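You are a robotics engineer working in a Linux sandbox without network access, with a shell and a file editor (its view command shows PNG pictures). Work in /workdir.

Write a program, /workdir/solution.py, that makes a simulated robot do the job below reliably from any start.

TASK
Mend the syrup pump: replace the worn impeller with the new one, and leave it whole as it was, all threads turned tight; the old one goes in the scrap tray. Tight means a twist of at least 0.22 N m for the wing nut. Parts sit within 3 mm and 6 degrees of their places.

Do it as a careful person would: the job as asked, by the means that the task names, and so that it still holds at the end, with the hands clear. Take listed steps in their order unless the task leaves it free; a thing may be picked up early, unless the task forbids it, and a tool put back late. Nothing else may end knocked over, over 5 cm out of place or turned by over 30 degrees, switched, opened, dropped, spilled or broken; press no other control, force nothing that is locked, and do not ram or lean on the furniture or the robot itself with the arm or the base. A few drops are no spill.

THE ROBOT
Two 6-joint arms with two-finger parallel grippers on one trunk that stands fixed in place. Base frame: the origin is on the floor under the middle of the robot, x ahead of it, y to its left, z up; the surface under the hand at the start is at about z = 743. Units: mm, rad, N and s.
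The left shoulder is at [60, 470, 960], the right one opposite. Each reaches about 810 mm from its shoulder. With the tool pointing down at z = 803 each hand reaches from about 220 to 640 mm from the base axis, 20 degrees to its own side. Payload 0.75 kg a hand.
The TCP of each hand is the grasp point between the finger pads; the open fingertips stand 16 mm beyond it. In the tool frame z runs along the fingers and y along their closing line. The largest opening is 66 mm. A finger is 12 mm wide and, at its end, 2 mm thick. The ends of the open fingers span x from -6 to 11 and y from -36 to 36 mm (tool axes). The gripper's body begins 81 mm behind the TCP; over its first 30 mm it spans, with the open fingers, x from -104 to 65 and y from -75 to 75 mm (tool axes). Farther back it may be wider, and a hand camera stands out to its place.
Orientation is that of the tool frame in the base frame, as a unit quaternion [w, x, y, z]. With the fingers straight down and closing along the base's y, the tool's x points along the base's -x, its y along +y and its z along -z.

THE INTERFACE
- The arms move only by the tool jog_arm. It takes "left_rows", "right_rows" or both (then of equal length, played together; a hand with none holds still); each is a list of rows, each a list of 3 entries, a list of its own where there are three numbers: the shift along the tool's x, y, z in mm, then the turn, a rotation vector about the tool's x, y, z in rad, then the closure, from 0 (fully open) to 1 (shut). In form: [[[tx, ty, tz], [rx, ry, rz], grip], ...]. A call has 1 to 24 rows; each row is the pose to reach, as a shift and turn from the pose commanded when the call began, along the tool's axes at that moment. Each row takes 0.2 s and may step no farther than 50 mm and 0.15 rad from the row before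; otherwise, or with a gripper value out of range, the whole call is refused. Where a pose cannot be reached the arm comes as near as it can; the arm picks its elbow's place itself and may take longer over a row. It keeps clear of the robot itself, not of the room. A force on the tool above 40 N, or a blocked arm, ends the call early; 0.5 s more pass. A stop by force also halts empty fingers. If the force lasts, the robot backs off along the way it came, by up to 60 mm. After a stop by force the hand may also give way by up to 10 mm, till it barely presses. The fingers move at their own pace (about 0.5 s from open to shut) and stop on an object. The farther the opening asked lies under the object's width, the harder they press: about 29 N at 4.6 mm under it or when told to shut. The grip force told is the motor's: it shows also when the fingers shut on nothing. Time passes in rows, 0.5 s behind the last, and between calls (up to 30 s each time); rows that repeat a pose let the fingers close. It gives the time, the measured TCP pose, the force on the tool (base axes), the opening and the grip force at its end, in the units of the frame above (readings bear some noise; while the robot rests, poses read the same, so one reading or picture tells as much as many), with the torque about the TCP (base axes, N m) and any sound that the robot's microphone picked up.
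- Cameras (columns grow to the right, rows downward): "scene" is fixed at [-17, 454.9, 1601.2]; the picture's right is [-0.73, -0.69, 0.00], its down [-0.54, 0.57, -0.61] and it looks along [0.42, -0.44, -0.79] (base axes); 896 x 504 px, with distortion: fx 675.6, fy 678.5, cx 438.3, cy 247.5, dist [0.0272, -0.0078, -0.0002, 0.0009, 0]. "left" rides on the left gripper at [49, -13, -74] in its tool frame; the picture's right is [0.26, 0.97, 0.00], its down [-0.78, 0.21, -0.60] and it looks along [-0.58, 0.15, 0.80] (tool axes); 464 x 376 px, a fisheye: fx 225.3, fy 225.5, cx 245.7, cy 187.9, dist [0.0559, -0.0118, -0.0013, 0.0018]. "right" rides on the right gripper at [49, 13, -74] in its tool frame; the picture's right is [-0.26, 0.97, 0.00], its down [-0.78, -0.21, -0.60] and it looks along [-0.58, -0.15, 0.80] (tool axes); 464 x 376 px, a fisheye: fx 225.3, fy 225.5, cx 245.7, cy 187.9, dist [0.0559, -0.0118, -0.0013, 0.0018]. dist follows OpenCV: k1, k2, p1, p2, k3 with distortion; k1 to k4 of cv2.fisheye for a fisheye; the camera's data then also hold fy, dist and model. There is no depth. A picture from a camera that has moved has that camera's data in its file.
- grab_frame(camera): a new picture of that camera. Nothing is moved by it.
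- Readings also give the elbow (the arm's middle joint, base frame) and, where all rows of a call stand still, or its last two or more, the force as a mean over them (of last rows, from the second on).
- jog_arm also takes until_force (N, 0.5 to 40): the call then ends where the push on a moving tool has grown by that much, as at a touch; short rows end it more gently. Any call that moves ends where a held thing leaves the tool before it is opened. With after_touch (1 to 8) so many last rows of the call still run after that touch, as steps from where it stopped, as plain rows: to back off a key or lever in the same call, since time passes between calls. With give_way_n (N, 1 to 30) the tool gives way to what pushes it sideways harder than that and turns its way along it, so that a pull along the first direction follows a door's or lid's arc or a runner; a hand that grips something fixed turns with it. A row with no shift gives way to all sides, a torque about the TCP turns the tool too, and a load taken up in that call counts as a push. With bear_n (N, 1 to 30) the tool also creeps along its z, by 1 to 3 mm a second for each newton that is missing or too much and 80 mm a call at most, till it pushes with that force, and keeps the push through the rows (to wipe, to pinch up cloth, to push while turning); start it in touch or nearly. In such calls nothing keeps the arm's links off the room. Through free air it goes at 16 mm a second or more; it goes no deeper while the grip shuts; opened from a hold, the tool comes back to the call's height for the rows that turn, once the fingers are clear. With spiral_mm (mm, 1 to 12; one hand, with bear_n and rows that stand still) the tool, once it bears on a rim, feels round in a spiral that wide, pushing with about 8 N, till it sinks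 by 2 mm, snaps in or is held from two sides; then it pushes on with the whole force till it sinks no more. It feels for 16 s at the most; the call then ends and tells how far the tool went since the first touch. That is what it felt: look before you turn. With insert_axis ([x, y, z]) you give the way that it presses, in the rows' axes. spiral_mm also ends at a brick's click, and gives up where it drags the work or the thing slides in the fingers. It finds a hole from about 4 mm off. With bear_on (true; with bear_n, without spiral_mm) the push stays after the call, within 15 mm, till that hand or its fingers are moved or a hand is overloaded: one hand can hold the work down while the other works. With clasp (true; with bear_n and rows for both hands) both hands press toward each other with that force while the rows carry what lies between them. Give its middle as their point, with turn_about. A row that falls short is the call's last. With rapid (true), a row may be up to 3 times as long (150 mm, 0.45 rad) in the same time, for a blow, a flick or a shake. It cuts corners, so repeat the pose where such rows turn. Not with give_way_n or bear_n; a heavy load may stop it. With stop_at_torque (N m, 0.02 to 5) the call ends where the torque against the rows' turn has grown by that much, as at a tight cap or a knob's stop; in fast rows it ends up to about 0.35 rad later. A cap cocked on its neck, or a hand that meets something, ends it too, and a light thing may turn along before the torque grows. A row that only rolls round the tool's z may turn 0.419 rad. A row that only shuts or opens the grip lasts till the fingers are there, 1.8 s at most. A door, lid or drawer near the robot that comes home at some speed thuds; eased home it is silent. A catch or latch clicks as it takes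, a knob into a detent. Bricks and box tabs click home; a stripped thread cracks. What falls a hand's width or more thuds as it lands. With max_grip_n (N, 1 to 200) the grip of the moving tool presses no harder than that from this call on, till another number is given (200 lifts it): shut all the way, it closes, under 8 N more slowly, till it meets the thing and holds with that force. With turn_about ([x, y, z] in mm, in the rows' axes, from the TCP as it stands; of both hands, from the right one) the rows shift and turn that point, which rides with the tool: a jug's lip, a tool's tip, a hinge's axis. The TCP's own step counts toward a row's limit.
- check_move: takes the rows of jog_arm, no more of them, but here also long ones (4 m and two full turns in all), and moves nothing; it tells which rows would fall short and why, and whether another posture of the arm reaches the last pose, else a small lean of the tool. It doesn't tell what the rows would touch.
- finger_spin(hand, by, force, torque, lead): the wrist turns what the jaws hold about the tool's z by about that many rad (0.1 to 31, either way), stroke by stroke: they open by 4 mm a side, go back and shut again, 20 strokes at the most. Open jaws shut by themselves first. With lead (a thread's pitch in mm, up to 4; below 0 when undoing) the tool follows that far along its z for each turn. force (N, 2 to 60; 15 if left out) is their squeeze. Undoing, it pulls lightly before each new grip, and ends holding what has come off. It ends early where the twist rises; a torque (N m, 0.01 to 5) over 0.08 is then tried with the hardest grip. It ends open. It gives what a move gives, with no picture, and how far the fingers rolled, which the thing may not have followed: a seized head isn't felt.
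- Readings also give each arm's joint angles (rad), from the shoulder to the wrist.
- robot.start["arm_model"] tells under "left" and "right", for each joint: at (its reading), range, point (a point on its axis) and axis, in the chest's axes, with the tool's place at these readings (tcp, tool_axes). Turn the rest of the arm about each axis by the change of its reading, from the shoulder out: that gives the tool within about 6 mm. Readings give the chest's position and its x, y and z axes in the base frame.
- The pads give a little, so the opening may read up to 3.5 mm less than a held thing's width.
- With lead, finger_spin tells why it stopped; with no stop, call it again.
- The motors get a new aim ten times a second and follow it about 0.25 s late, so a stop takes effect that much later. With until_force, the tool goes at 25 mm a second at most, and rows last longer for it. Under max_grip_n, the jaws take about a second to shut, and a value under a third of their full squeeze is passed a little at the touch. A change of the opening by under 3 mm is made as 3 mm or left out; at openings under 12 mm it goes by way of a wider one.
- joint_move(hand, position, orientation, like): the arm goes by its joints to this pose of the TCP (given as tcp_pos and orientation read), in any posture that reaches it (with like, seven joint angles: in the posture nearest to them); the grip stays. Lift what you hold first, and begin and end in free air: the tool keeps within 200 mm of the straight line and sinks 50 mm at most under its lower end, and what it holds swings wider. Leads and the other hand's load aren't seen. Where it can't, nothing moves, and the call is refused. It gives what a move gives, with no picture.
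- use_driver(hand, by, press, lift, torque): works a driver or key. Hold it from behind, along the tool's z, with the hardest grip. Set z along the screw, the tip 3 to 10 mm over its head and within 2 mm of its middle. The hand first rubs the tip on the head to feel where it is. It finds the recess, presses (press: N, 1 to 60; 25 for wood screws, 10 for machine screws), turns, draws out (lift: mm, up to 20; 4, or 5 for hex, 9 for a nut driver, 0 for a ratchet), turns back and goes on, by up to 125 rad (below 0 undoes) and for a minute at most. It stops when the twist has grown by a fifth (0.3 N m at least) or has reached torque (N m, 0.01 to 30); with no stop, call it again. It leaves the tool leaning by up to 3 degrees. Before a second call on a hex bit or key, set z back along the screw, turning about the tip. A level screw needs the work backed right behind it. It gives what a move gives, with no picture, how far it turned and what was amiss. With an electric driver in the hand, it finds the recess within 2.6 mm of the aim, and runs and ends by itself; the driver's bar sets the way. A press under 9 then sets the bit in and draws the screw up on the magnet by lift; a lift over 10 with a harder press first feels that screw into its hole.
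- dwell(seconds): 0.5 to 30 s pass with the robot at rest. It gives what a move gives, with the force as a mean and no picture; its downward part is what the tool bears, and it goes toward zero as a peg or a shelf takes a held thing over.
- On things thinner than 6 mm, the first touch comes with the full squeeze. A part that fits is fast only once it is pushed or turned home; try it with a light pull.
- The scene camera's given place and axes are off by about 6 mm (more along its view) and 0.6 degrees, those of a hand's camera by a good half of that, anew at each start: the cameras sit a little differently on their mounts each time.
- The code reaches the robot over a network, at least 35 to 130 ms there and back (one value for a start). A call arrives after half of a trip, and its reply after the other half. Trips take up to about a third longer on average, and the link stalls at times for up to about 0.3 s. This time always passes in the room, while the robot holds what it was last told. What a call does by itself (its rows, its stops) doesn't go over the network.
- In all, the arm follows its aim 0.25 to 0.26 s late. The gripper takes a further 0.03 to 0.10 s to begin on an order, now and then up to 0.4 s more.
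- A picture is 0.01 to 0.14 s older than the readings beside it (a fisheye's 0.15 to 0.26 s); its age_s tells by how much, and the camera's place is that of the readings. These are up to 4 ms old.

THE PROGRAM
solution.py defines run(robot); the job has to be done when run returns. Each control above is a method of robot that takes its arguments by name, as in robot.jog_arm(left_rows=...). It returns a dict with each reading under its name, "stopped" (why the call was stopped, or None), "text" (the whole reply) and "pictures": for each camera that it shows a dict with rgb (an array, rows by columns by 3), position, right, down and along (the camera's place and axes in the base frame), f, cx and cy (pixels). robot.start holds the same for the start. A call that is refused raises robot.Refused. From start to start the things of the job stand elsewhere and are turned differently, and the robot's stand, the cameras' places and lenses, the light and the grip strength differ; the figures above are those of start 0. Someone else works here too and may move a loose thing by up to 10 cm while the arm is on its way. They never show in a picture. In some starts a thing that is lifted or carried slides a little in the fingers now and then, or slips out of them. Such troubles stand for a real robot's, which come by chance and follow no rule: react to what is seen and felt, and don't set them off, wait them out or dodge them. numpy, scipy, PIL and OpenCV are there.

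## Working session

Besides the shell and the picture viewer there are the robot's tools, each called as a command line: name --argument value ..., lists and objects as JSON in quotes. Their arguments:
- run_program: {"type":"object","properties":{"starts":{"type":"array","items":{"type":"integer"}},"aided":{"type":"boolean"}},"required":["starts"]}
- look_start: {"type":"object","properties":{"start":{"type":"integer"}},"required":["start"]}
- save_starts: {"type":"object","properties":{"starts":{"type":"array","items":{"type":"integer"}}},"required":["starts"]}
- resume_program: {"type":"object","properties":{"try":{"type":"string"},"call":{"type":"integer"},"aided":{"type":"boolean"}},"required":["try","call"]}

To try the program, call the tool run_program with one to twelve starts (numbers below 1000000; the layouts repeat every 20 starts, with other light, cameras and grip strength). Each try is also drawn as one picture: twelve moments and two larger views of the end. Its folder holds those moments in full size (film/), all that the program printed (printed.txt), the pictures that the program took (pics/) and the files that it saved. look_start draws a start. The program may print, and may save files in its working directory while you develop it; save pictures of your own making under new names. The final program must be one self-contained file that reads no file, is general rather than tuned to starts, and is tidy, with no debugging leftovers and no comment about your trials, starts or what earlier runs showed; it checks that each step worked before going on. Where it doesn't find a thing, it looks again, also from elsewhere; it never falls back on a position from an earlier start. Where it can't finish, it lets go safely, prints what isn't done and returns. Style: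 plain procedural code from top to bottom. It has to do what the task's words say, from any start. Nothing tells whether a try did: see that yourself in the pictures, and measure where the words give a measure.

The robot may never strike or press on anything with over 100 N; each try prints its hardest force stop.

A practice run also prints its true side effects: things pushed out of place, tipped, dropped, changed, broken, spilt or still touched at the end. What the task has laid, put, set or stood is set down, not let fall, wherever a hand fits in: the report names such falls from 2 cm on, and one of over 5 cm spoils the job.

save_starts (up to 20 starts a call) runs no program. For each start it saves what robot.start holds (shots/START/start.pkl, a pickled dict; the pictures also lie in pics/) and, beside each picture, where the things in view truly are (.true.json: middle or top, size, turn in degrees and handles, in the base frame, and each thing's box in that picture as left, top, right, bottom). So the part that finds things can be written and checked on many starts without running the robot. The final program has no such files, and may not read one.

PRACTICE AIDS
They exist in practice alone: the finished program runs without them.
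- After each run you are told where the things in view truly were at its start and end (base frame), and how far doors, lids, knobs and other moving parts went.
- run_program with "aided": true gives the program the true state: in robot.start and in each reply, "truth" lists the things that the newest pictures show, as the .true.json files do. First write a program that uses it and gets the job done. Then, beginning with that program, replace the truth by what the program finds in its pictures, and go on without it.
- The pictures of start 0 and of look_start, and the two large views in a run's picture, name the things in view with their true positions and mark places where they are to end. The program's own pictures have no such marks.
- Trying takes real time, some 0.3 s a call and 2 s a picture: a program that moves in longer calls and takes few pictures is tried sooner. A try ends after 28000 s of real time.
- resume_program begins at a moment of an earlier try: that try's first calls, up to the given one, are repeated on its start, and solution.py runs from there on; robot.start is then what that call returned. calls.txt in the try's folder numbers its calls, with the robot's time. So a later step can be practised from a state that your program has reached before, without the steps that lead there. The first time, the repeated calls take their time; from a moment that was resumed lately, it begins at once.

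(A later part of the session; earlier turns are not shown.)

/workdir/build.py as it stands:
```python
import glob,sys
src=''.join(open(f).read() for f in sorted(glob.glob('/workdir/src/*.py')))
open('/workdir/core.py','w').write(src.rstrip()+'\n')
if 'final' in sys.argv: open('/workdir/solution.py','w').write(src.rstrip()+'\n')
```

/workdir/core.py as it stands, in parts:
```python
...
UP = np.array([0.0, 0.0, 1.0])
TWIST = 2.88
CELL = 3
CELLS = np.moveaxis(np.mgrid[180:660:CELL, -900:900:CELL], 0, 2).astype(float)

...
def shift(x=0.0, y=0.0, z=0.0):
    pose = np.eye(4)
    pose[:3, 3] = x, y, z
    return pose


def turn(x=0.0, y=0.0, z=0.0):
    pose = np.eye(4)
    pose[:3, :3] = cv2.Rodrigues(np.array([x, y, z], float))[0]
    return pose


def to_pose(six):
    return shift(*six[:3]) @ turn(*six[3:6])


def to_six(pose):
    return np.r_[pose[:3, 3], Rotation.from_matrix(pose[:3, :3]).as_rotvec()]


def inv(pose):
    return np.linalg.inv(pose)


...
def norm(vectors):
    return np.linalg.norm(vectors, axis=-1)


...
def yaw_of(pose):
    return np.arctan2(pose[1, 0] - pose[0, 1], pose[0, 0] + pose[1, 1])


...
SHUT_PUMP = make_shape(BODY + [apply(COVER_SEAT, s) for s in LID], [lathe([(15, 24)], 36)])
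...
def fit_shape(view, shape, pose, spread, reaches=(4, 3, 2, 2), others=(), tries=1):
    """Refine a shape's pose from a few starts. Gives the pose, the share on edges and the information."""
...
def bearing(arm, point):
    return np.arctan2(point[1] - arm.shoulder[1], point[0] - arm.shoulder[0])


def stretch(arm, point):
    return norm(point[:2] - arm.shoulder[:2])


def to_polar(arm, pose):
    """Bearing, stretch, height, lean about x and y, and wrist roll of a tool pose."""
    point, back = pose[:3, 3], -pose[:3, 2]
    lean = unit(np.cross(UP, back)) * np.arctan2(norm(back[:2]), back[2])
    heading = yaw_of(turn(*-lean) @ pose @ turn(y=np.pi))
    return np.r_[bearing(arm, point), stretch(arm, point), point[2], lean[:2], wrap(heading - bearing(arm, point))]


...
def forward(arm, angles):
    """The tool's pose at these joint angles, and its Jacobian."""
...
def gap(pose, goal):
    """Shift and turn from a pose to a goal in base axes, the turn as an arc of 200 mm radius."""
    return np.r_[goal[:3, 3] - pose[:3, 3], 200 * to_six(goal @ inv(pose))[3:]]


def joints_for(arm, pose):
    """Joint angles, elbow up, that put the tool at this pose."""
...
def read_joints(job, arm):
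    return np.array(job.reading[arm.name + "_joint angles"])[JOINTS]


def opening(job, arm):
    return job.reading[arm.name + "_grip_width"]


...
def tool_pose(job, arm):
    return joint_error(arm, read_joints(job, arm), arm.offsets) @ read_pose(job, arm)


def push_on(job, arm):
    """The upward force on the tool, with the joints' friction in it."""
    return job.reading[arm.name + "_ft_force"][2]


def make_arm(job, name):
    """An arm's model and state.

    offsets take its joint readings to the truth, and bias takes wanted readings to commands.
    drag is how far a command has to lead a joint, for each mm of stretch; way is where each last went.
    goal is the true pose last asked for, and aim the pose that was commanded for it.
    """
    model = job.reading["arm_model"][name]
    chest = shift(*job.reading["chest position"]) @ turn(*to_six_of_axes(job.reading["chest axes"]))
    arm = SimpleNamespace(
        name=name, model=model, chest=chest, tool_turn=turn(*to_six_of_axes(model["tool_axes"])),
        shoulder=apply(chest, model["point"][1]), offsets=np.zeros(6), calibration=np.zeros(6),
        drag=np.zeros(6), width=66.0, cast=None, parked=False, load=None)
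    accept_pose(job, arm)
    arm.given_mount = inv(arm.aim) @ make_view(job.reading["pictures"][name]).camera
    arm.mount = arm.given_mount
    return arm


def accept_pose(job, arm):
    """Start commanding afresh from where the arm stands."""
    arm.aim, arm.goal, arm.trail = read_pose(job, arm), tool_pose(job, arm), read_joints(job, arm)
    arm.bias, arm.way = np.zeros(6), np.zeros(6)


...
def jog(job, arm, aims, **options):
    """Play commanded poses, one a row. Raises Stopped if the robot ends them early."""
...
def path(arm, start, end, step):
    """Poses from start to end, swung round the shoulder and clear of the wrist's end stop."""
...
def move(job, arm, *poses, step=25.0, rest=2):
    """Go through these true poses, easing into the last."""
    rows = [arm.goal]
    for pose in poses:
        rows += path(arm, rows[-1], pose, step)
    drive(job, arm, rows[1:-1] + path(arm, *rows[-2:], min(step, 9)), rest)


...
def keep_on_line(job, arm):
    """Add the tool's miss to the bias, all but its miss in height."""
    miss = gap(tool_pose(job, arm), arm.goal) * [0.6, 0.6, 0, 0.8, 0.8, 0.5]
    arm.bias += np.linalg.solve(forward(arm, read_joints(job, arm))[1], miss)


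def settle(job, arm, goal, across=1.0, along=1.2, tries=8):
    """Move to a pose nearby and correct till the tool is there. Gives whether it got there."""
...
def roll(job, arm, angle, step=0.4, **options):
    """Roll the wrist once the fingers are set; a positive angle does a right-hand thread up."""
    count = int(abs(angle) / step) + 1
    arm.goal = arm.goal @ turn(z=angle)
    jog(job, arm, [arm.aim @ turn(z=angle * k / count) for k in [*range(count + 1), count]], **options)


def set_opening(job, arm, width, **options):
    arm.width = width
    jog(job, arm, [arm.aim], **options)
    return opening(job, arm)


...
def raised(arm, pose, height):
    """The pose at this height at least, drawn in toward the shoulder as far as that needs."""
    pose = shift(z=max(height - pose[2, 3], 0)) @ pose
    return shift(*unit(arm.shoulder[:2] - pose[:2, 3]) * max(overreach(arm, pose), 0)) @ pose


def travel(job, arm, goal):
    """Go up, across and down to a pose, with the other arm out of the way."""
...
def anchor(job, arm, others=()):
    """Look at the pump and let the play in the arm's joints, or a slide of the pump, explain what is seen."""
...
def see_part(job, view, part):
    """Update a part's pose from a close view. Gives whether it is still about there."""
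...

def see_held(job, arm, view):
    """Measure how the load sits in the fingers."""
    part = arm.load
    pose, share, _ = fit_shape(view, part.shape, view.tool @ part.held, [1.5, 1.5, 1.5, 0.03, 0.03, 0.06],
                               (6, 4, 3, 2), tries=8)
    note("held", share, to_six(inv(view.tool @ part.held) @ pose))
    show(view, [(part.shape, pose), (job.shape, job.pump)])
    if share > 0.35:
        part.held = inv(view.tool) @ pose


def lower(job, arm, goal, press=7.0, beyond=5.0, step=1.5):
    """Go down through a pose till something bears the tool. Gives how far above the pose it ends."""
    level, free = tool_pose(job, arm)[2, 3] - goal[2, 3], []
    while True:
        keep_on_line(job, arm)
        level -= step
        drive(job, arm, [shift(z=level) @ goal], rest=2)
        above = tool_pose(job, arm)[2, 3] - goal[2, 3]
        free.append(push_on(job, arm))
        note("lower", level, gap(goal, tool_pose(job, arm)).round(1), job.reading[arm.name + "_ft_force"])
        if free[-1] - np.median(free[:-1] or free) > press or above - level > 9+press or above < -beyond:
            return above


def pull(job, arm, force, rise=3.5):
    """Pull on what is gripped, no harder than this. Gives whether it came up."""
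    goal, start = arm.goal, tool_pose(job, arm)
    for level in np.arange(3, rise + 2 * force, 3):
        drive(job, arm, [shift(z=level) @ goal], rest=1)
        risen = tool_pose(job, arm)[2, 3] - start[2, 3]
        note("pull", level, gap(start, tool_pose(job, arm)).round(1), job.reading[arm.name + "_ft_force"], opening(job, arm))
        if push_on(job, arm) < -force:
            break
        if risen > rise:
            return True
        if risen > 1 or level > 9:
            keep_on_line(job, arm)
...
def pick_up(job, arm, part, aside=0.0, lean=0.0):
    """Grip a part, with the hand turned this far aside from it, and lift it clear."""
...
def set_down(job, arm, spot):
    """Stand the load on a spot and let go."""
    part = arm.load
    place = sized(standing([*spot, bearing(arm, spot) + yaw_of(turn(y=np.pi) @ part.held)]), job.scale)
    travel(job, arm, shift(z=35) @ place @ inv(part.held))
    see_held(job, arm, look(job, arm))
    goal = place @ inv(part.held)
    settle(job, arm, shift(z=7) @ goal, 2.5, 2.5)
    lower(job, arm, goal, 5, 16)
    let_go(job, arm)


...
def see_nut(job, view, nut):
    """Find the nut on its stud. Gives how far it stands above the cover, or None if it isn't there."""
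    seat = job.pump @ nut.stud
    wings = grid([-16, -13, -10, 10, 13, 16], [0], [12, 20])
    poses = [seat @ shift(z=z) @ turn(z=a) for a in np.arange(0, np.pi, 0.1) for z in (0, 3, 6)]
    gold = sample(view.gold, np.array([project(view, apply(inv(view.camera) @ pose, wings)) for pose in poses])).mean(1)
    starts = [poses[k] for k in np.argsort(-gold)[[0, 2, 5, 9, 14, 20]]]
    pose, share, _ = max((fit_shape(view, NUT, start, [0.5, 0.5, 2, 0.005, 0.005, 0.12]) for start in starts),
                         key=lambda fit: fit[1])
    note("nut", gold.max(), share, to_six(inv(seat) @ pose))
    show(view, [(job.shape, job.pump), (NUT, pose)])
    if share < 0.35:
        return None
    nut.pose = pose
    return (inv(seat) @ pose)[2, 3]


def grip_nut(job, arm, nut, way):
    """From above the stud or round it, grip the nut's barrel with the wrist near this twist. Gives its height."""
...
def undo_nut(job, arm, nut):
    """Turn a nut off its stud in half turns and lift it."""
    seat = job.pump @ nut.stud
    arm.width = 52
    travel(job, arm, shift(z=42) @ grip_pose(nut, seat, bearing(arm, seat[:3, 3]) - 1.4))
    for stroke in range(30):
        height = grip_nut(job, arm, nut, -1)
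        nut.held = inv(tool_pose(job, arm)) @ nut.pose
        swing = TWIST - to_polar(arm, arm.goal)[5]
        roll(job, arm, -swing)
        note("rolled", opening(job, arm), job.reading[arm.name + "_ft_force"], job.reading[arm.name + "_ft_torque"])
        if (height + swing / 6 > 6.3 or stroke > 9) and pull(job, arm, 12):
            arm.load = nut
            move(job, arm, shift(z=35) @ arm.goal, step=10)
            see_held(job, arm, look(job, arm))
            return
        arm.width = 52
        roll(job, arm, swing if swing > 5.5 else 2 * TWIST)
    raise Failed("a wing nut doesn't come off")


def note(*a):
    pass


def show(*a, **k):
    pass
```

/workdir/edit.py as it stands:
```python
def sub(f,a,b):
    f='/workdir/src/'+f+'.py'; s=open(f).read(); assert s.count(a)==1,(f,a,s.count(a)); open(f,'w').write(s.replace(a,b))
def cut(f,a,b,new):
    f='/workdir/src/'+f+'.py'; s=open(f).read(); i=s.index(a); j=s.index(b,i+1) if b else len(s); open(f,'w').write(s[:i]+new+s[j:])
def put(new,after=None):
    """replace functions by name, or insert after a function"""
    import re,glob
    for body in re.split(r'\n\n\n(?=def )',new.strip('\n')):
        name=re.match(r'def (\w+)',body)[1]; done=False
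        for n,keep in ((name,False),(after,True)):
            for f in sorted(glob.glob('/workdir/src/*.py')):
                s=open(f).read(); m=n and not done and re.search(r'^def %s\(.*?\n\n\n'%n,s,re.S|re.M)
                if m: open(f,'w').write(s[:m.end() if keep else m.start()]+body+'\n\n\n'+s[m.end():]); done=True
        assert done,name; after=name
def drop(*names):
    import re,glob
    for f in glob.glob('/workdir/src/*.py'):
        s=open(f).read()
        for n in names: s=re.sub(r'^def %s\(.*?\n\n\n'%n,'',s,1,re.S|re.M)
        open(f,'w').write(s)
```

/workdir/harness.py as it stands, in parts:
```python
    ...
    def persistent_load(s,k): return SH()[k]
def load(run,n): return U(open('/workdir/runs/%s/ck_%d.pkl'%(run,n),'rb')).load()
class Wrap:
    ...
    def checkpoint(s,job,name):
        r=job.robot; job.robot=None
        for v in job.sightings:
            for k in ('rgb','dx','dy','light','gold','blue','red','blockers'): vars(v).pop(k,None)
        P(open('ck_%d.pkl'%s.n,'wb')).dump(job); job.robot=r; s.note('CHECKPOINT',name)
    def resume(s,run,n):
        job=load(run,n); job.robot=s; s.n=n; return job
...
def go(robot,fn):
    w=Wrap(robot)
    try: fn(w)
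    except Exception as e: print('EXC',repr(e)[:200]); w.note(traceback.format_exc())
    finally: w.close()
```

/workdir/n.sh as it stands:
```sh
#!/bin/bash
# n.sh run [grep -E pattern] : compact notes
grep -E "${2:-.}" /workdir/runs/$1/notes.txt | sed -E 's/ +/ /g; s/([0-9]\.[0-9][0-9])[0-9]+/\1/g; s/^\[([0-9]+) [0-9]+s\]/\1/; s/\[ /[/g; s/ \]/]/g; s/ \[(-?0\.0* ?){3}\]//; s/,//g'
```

```bash
cd /workdir
cat > /tmp/e.py <<'E'
import sys; sys.path.insert(0,'/workdir')
from edit import *
sub('a_geometry','TWIST = 2.88\n','TWIST = 2.88\nGIVE = np.array([0, 1 / 180e3, 1 / 250e3, 1 / 15e3, 1 / 40e3, 0])\n')
sub('d_motion','''    goal is the true pose last asked for, and aim the pose that was commanded for it.''','''    goal is the true pose last asked for, press the upward force, and aim the pose commanded for both.''')
sub('d_motion','    arm.bias, arm.way = np.zeros(6), np.zeros(6)','    arm.bias, arm.way, arm.press = np.zeros(6), np.zeros(6), 0.0')
put('''
def drive(job, arm, poses, rest=1, press=0.0):
    """Go through true poses, one a row, leading the joints by their drag and by an upward press. Then rest."""
    aims, strain = [], press * GIVE * forward(arm, read_joints(job, arm))[1][2]
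    for pose in poses:
        angles = joints_for(arm, pose) - arm.offsets + arm.bias
        arm.way = np.where(abs(angles - arm.trail) > 0.0011, np.sign(angles - arm.trail), arm.way)
        arm.trail = np.clip(arm.trail, angles - 0.001, angles + 0.001)
        aim = forward(arm, angles + strain + arm.way * arm.drag * stretch(arm, pose[:3, 3]))[0]
        last = (aims or [arm.aim])[-1]
        step = to_six(inv(last) @ aim)
        count = int(max(norm(step[:3]) / 48, norm(step[3:]) / 0.148)) + 1
        aims += [last @ to_pose(step * (k + 1) / count) for k in range(count)]
    arm.goal, arm.parked = poses[-1], False
    jog(job, arm, aims + aims[-1:] * rest)
''')
sub('d_motion','''    goal is the true pose last asked for, press the upward force, and aim the pose commanded for both.''','''    goal is the true pose last asked for, and aim the pose that was commanded for it.''')
sub('d_motion','    arm.bias, arm.way, arm.press = np.zeros(6), np.zeros(6), 0.0','    arm.bias, arm.way = np.zeros(6), np.zeros(6)')
put('''
def wiggle(pose, size, phase):
    """Poses that circle round this one and twist to and fro about the vertical."""
    point = pose[:3, 3]
    return [shift(*point + size * np.array([np.cos(a + phase), np.sin(a + phase), 0]))
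            @ turn(z=0.025 * size * np.sin(2 * a)) @ shift(*-point) @ pose for a in np.arange(1, 8) * 0.9]


def slide(job, arm, goal, force, step=1.5, wiggles=0):
    """Go straight up or down to a pose with no more than this force, wiggling where the way is barred.

    Gives how far short it ends; the tool then still presses.
    """
    rise = gap(tool_pose(job, arm), goal)[2]
    way, short, press, barred = np.sign(rise), abs(rise), 0.0, 0
    while short > 0 and barred <= wiggles + 1 and abs(push_on(job, arm)) < 35:
        if press < 5:
            keep_on_line(job, arm)
        pose = shift(z=way * (step - short)) @ goal
        shake = wiggle(pose, min(0.6 + 0.4 * barred, 3.5), 2.4 * barred) if barred > 1 else []
        drive(job, arm, [*shake, pose], rest=1, press=way * press)
        gain = short - way * gap(tool_pose(job, arm), goal)[2]
        note("slide", round(press, 1), barred, gap(goal, tool_pose(job, arm)).round(1), job.reading[arm.name + "_ft_force"])
        short, press = short - gain, np.clip(press + step - 0.7 * gain, 0, force)
        barred += press == force
    return max(short, 0)


def ease(job, arm):
    """Stop pressing, and stay at this height."""
    drive(job, arm, [shift(z=-gap(tool_pose(job, arm), arm.goal)[2]) @ arm.goal])
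''','settle')
drop('lower','pull')
import re
f='/workdir/src/f_work.py'; s=open(f).read().replace('nut.stud','nut.seat'); open(f,'w').write(s)
put('''
def see_held(job, arm, view):
    """Measure how the load sits in the fingers."""
    part = arm.load
    starts = [view.tool @ shift(z=slip) @ part.held for slip in (0, 3, 6, -3)]
    pose, share, _ = max((fit_shape(view, part.shape, start, [1.5, 1.5, 1.5, 0.03, 0.03, 0.06], (6, 4, 3, 2), tries=4)
                          for start in starts), key=lambda fit: fit[1])
    note("held", share, to_six(inv(view.tool @ part.held) @ pose))
    show(view, [(part.shape, pose), (job.shape, job.pump)])
    if share > 0.35:
        part.held = inv(view.tool) @ pose


def pull(job, arm, force, rise):
    """Pull on what is gripped, no harder than this. Gives whether it came up."""
    short = slide(job, arm, shift(z=rise - gap(tool_pose(job, arm), arm.goal)[2]) @ arm.goal, force, 3)
    ease(job, arm)
    return short == 0


def let_go(job, arm):
    ease(job, arm)
    part = arm.load
    part.pose, arm.load = tool_pose(job, arm) @ part.held, None
    set_opening(job, arm, part.girth + 18)
    move(job, arm, raised(arm, arm.goal, arm.goal[2, 3] + 35), step=12)


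def hover(job, arm, seat, above):
    """Bring the load exactly over its seat in the pump. Gives the tool's pose with the load seated."""
    part = arm.load
    travel(job, arm, job.pump @ shift(z=above + 22) @ seat @ inv(part.held))
    for extra, near in ((4, 1.0), (0, 0.6)):
        see_held(job, arm, anchor(job, arm))
        settle(job, arm, job.pump @ shift(z=above + extra) @ seat @ inv(part.held), near, 1.3, 5)
    return job.pump @ seat @ inv(part.held)
''','see_held')
sub('f_work','    lower(job, arm, goal, 5, 16)\n','    slide(job, arm, shift(z=-16) @ goal, 7, 2)\n')
sub('f_work','pull(job, arm, 12):\n            arm.load = nut','pull(job, arm, 9, 3.5):\n            arm.load, nut.seated = nut, False')
E
python /tmp/e.py && python build.py && cat > solution.py <<'E'
import sys; sys.path.insert(0,'/workdir')
import harness,pickle
from core import *
def main(w):
    job=w.resume('015_start9',491); L,R=job.arms; n=job.new; c=job.cover
    let_go(job,R); see_part(job,anchor(job,R),n); w.note(to_six(inv(job.pump@n.seat)@n.pose)); n.seated=True
    w.note('cover yaw',yaw_of(c.pose),yaw_of(job.pump))
    pick_up(job,R,c,bearing(R,job.pump[:3,3])-yaw_of(job.pump))
    goal=hover(job,R,c.seat,18)
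    w.checkpoint(job,'cover hover')
    w.note(slide(job,R,shift(z=2)@goal,6,1.5,10))
    slide(job,R,shift(z=-2)@goal,8)
    let_go(job,R); job.shape=SHUT_PUMP; see_part(job,anchor(job,R),c); w.note(to_six(inv(job.pump@c.seat)@c.pose)); c.seated=True
    w.checkpoint(job,'cover on')
    nut=job.nuts[0]
    pick_up(job,R,nut)
    p=(job.pump@nut.seat); seat=nut.seat@turn(z=bearing(R,p[:3,3])+TWIST-.1-yaw_of(p)+yaw_of(turn(y=np.pi)@nut.held))
    goal=hover(job,R,seat,10)
    w.checkpoint(job,'nut hover')
def run(robot): harness.go(robot,main)
E
```

```text
(no output)
```

resume_program --try "015_start9" --call 491

```text
start 9: the program ran to its end; ended at 838 s after 66 calls; force stops 0; side effects: ip nut0 is still touched; picture: runs/017_start9/film.png
truly, at the start (base frame, mm): syrup pump middle [389.0, -125.0, 796.0], turned -85.0 degrees; new impeller middle [457.0, -437.0, 770.0], turned 17.0 degrees; pump cover middle [354.0, -129.0, 854.0], turned -85.0 degrees; wing nut middle [401.0, -124.0, 857.0], turned -150.0 degrees; wing nut middle [304.0, -80.0, 857.0], turned 43.0 degrees; wing nut middle [314.0, -186.0, 857.0], turned 94.0 degrees; scrap tray top [488.0, 65.0, 743.0], turned -99.0 degrees; scrap tray middle [488.0, 65.0, 752.0], turned -99.0 degrees; drip insert middle [378.0, 310.0, 752.0], turned -86.0 degrees; spares board middle [406.0, -523.0, 743.0], turned -97.0 degrees; pump leaflet middle [744.0, -302.0, 878.0], turned -87.0 degrees
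truly, at the end (base frame, mm): syrup pump middle [389.0, -125.0, 796.0], turned -85.0 degrees; pump cover middle [354.0, -129.0, 854.0], turned -85.0 degrees; wing nut middle [402.0, -123.0, 867.0], turned 175.0 degrees; wing nut middle [344.0, -417.0, 758.0], turned 8.0 degrees; wing nut middle [459.0, -294.0, 750.0], turned 1.0 degrees; worn impeller middle [481.0, 46.0, 766.0], turned -84.0 degrees; scrap tray top [488.0, 66.0, 743.0], turned -99.0 degrees; scrap tray middle [488.0, 66.0, 752.0], turned -99.0 degrees; pump leaflet middle [744.0, -302.0, 878.0], turned -87.0 degrees; drip insert middle [378.0, 310.0, 752.0], turned -86.0 degrees; deli cup middle [743.0, 49.0, 776.0], turned -4.0 degrees; spares board middle [406.0, -523.0, 743.0], turned -97.0 degrees
```

```bash
cd /workdir && ./n.sh 017_start9 | cut -c1-200
```

```text
495 anchor 0.71 [2. 1. 3. -3. -3. 0.]
495 see new impeller 0.55 [0.28 0.24 0.61 0.00 0.00 -0.01]
495 [-0.62 -0.22 0.98 -0. -0. -0.01]
495 cover yaw -0.97 0.09
498 see cover 0.76 [-0.05 -0.18 -0.46 -0.00 0.00 -0.04]
499 settle 1 [-1.5 0.6 -0.4 -0.4 -0.4 -1.4]
500 see cover 0.67 [-0.02 0.44 -0.58 -0. -0. -0.00]
502 settle 2 [0.2 -0.8 0.5 -0.3 -0.4 0.8]
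503 shut cover 34.20 33.10
507 anchor 0.68 [-0. 2. 0. 0. -0. -4.]
507 held 0.56 [0.40 0.56 -4.25 -0.00 0.01 -0.05]
510 settle 3 [0.5 0.7 1.2 0.7 -0.2 -0.1]
511 anchor 0.65 [-1. 1. 0. 1. 1. -5.]
511 held 0.63 [-0.12 0.04 0.26 0.00 0.00 0.00]
516 settle 5 [0.4 -0.8 0.5 -0.4 -0.5 -1.2]
516 CHECKPOINT cover hover
517 slide 0.00 0 [-0.7 0.5 14.3 -0.2 0.6 1.2] [1.6 1.9 -0.4]
518 slide 0.40 0 [-0.1 0.7 12.7 0. 0.3 0.2] [0.4 1.2 -0.1]
519 slide 0.80 0 [-0.4 0.2 10.5 0.1 0.3 0.2] [1.5 1.7 -1.2]
520 slide 0.80 0 [-0.5 -0.3 8.5 0.1 0.3 -0.1] [1.5 2.1 -1.6]
521 slide 0.90 0 [-0.6 -0.4 7.1 -0.1 -0.2 0.] [1.9 2.2 -0.9]
522 slide 1.40 0 [-0.3 -0.4 5.2 0.2 -0.5 0.1] [1.3 2.7 0.0]
523 slide 1.60 0 [-0.2 -0.5 2. -0. -0.2 0.5] [-0.8 1.5 -2.4]
524 slide 0.90 0 [-0.3 -0.3 -1.6 -0.9 0.8 0.5] [-0.1 -1.9 -1.7]
524 0
525 slide 0.00 0 [0.5 0.5 1.4 0.4 0.1 0.3] [2.5 1.9 6.9]
526 slide 0.80 0 [0.7 0.7 1.4 0.9 -0.1 0.3] [3.0 2.6 10.4]
527 slide 2.30 0 [0.6 0.8 1.2 0.6 -1.2 0.3] [2.2 3.4 8.5]
528 slide 3.70 0 [0.6 0.7 1.2 0.6 -1.2 0.3] [4.3 5.6 12.8]
529 slide 5.20 0 [0.6 0.6 1.2 0.6 -1.2 0.3] [4.8 6.5 12.9]
530 slide 6.60 0 [0.6 0.6 1.1 0.6 -1.2 0.3] [0.5 1.1 12.0]
531 slide 8.00 1 [0.6 0.6 1.2 0.6 -1.2 0.3] [3.1 4.3 12.6]
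535 anchor 0.65 [1. 0. 0. -1. 1. -4.]
535 see cover 0.62 [-0.25 0.25 0.22 -0. 0.00 0.00]
535 [-0.03 -0.09 -0.15 -0.00 0.00 0.00]
535 CHECKPOINT cover on
537 see wing nut 0.59 [1.17 0.18 -0.43 0.00 -0.01 -0.20]
538 settle 1 [-0.5 -0.8 -0.1 -0.7 0.6 -0.5]
539 see wing nut 0.53 [-0.29 0.18 0.28 -0. -0. -0.01]
547 settle 8 [1.1 0.1 0.1 0.5 -1.7 -0.3]
548 shut wing nut 14.20 32.90
552 anchor 0.58 [1. 0. -1. -4. -0. -2.]
552 held 0.54 [-1.11 -0.07 0.47 -0.00 -0.00 0.08]
553 settle 1 [0. 0.5 -0.9 2.2 -0.5 -1.]
554 anchor 0.59 [1. 1. -0. -5. -2. 2.]
554 held 0.49 [-0.69 0.09 -1.18 -0.01 0.00 0.00]
557 settle 3 [-0.5 -0.3 1. 0.1 -0.6 0.4]
557 CHECKPOINT nut hover
```

```bash
cd /workdir && cat > solution.py <<'E'
import sys; sys.path.insert(0,'/workdir')
import harness,pickle
from core import *
def main(w):
    job=w.resume('017_start9',557); L,R=job.arms; nut=job.nuts[0]
    goal=shift(z=-10*job.scale)@R.goal
    def st(t): w.note(t,gap(goal,tool_pose(job,R))[:3].round(1),job.reading['right_ft_force'],job.reading['right_ft_torque'][2],opening(job,R),'lag',round(1000*(joints_for(R,R.aim)-read_joints(job,R))[5]))
    slide(job,R,shift(z=3)@goal,6,1.5)
    see_held(job,R,anchor(job,R)); w.note(to_six(inv(job.pump@nut.seat)@tool_pose(job,R)@nut.held))
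    for k in range(4): roll(job,R,1.35); st('roll')
    see_held(job,R,anchor(job,R)); w.note(to_six(inv(job.pump@nut.seat)@tool_pose(job,R)@nut.held))
    if pull(job,R,9,3.5): w.note('came off'); return
    R.load=None; nut.seated=True
    for k in range(14):
        R.width=52; roll(job,R,to_polar(R,R.goal)[5]-TWIST)
        h=grip_nut(job,R,nut,1)
        if h<1.7: break
        roll(job,R,to_polar(R,R.goal)[5]+TWIST); st('rolled')
    w.checkpoint(job,'nut low')
def run(robot): harness.go(robot,main)
E
```

```text
(no output)
```

resume_program --try "017_start9" --call 557

```text
start 9: the program ran to its end; ended at 847 s after 10 calls; force stops 2, the hardest at 61 N; side effects: none; picture: runs/018_start9/film.png
truly, at the start (base frame, mm): syrup pump middle [389.0, -125.0, 796.0], turned -85.0 degrees; new impeller middle [457.0, -437.0, 770.0], turned 17.0 degrees; pump cover middle [354.0, -129.0, 854.0], turned -85.0 degrees; wing nut middle [401.0, -124.0, 857.0], turned -150.0 degrees; wing nut middle [304.0, -80.0, 857.0], turned 43.0 degrees; wing nut middle [314.0, -186.0, 857.0], turned 94.0 degrees; scrap tray top [488.0, 65.0, 743.0], turned -99.0 degrees; scrap tray middle [488.0, 65.0, 752.0], turned -99.0 degrees; drip insert middle [378.0, 310.0, 752.0], turned -86.0 degrees; spares board middle [406.0, -523.0, 743.0], turned -97.0 degrees; pump leaflet middle [744.0, -302.0, 878.0], turned -87.0 degrees
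truly, at the end (base frame, mm): syrup pump middle [389.0, -125.0, 796.0], turned -85.0 degrees; new impeller middle [340.0, -130.0, 831.0], turned 95.0 degrees; pump cover middle [364.0, -537.0, 764.0], turned -150.0 degrees; wing nut middle [387.0, -327.0, 750.0], turned 0.0 degrees; wing nut middle [344.0, -417.0, 758.0], turned 8.0 degrees; wing nut middle [459.0, -294.0, 750.0], turned 1.0 degrees; worn impeller middle [481.0, 46.0, 766.0], turned -84.0 degrees; scrap tray top [488.0, 66.0, 743.0], turned -99.0 degrees; spares board middle [406.0, -523.0, 743.0], turned -97.0 degrees; drip insert middle [378.0, 310.0, 752.0], turned -86.0 degrees; pump leaflet middle [744.0, -302.0, 878.0], turned -87.0 degrees
```

```bash
cd /workdir && ./n.sh 018_start9 | grep -v anchor | cut -c1-200
```

```text
558 slide 0.00 0 [-10.1 -434.4 20.6 4.7 -9.3 -204.3] [7.0 -2.0 -0.4]
559 slide 6.00 1 [-15. -433.9 25.6 3.3 -5.4 -204.9] [-1.4 -0.5 -6.6]
560 held 0.14 [1.36 2.36 -2.70 -0.01 0.00 0.06]
560 [-55.15 -423.17 28.19 0.00 -0.03 -0.69]
561 roll [-13.9 -434.5 30.5] [2.7 -0.4 -3.8] 0.07 0.00 lag 61
562 roll [-13.8 -434.3 30.5] [0.9 0.4 -4.2] 0.05 0.00 lag 60
563 roll [-13.9 -434.5 30.4] [3.1 -1.5 -2.8] 0.04 0.00 lag 62
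564 roll [-13.5 -435.3 30.7] [-1.0 0.0 -3.7] -0.04 0.00 lag 59
565 held 0.19 [0.03 0.47 -5.84 0. -0.00 0.01]
565 [-53.38 -426.18 30.71 -0.01 -0.04 0.19]
566 >> jog_arm {'right hand out of reach approached as far as the arm can': 'row 6 (row 6: joint 6 at its end (1 is at the shoulder); short by 22.0 mm and 0.03 rad)'}
566 slide 0.00 0 [-73.8 -217.8 13. -1. -12.6 -135.3] [-3.4 -1.4 -5.1]
567 came off
```

```bash
cd /workdir && tail -n 4 runs/012_start9/calls.txt | cut -c1-160; for r in 014 015 017 018; do echo $r; wc -l runs/${r}_start9/calls.txt; head -n 2 runs/${r}_start9/calls.txt | cut -c1-160;  tail -n 2 runs/${r}_start9/calls.txt | cut -c1-160; done; sed -n 488,570p runs/018_start9/calls.txt | cut -c1-120 | grep -i stop
```

```text
450 705.5 s jog_arm
451 706.7 s jog_arm
452 707.8 s jog_arm
453 707.9 s grab_frame
014
470 runs/014_start9/calls.txt
1 8.8 s jog_arm
2 12.0 s jog_arm
469 727.4 s grab_frame
470 727.8 s grab_frame
015
492 runs/015_start9/calls.txt
1 8.8 s jog_arm
2 12.0 s jog_arm
491 752.5 s jog_arm
492 752.6 s grab_frame
017
557 runs/017_start9/calls.txt
1 8.8 s jog_arm
2 12.0 s jog_arm
556 836.8 s jog_arm
557 837.8 s jog_arm
018
567 runs/018_start9/calls.txt
1 8.8 s jog_arm
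2 12.0 s jog_arm
566 845.6 s jog_arm
567 846.6 s jog_arm
```

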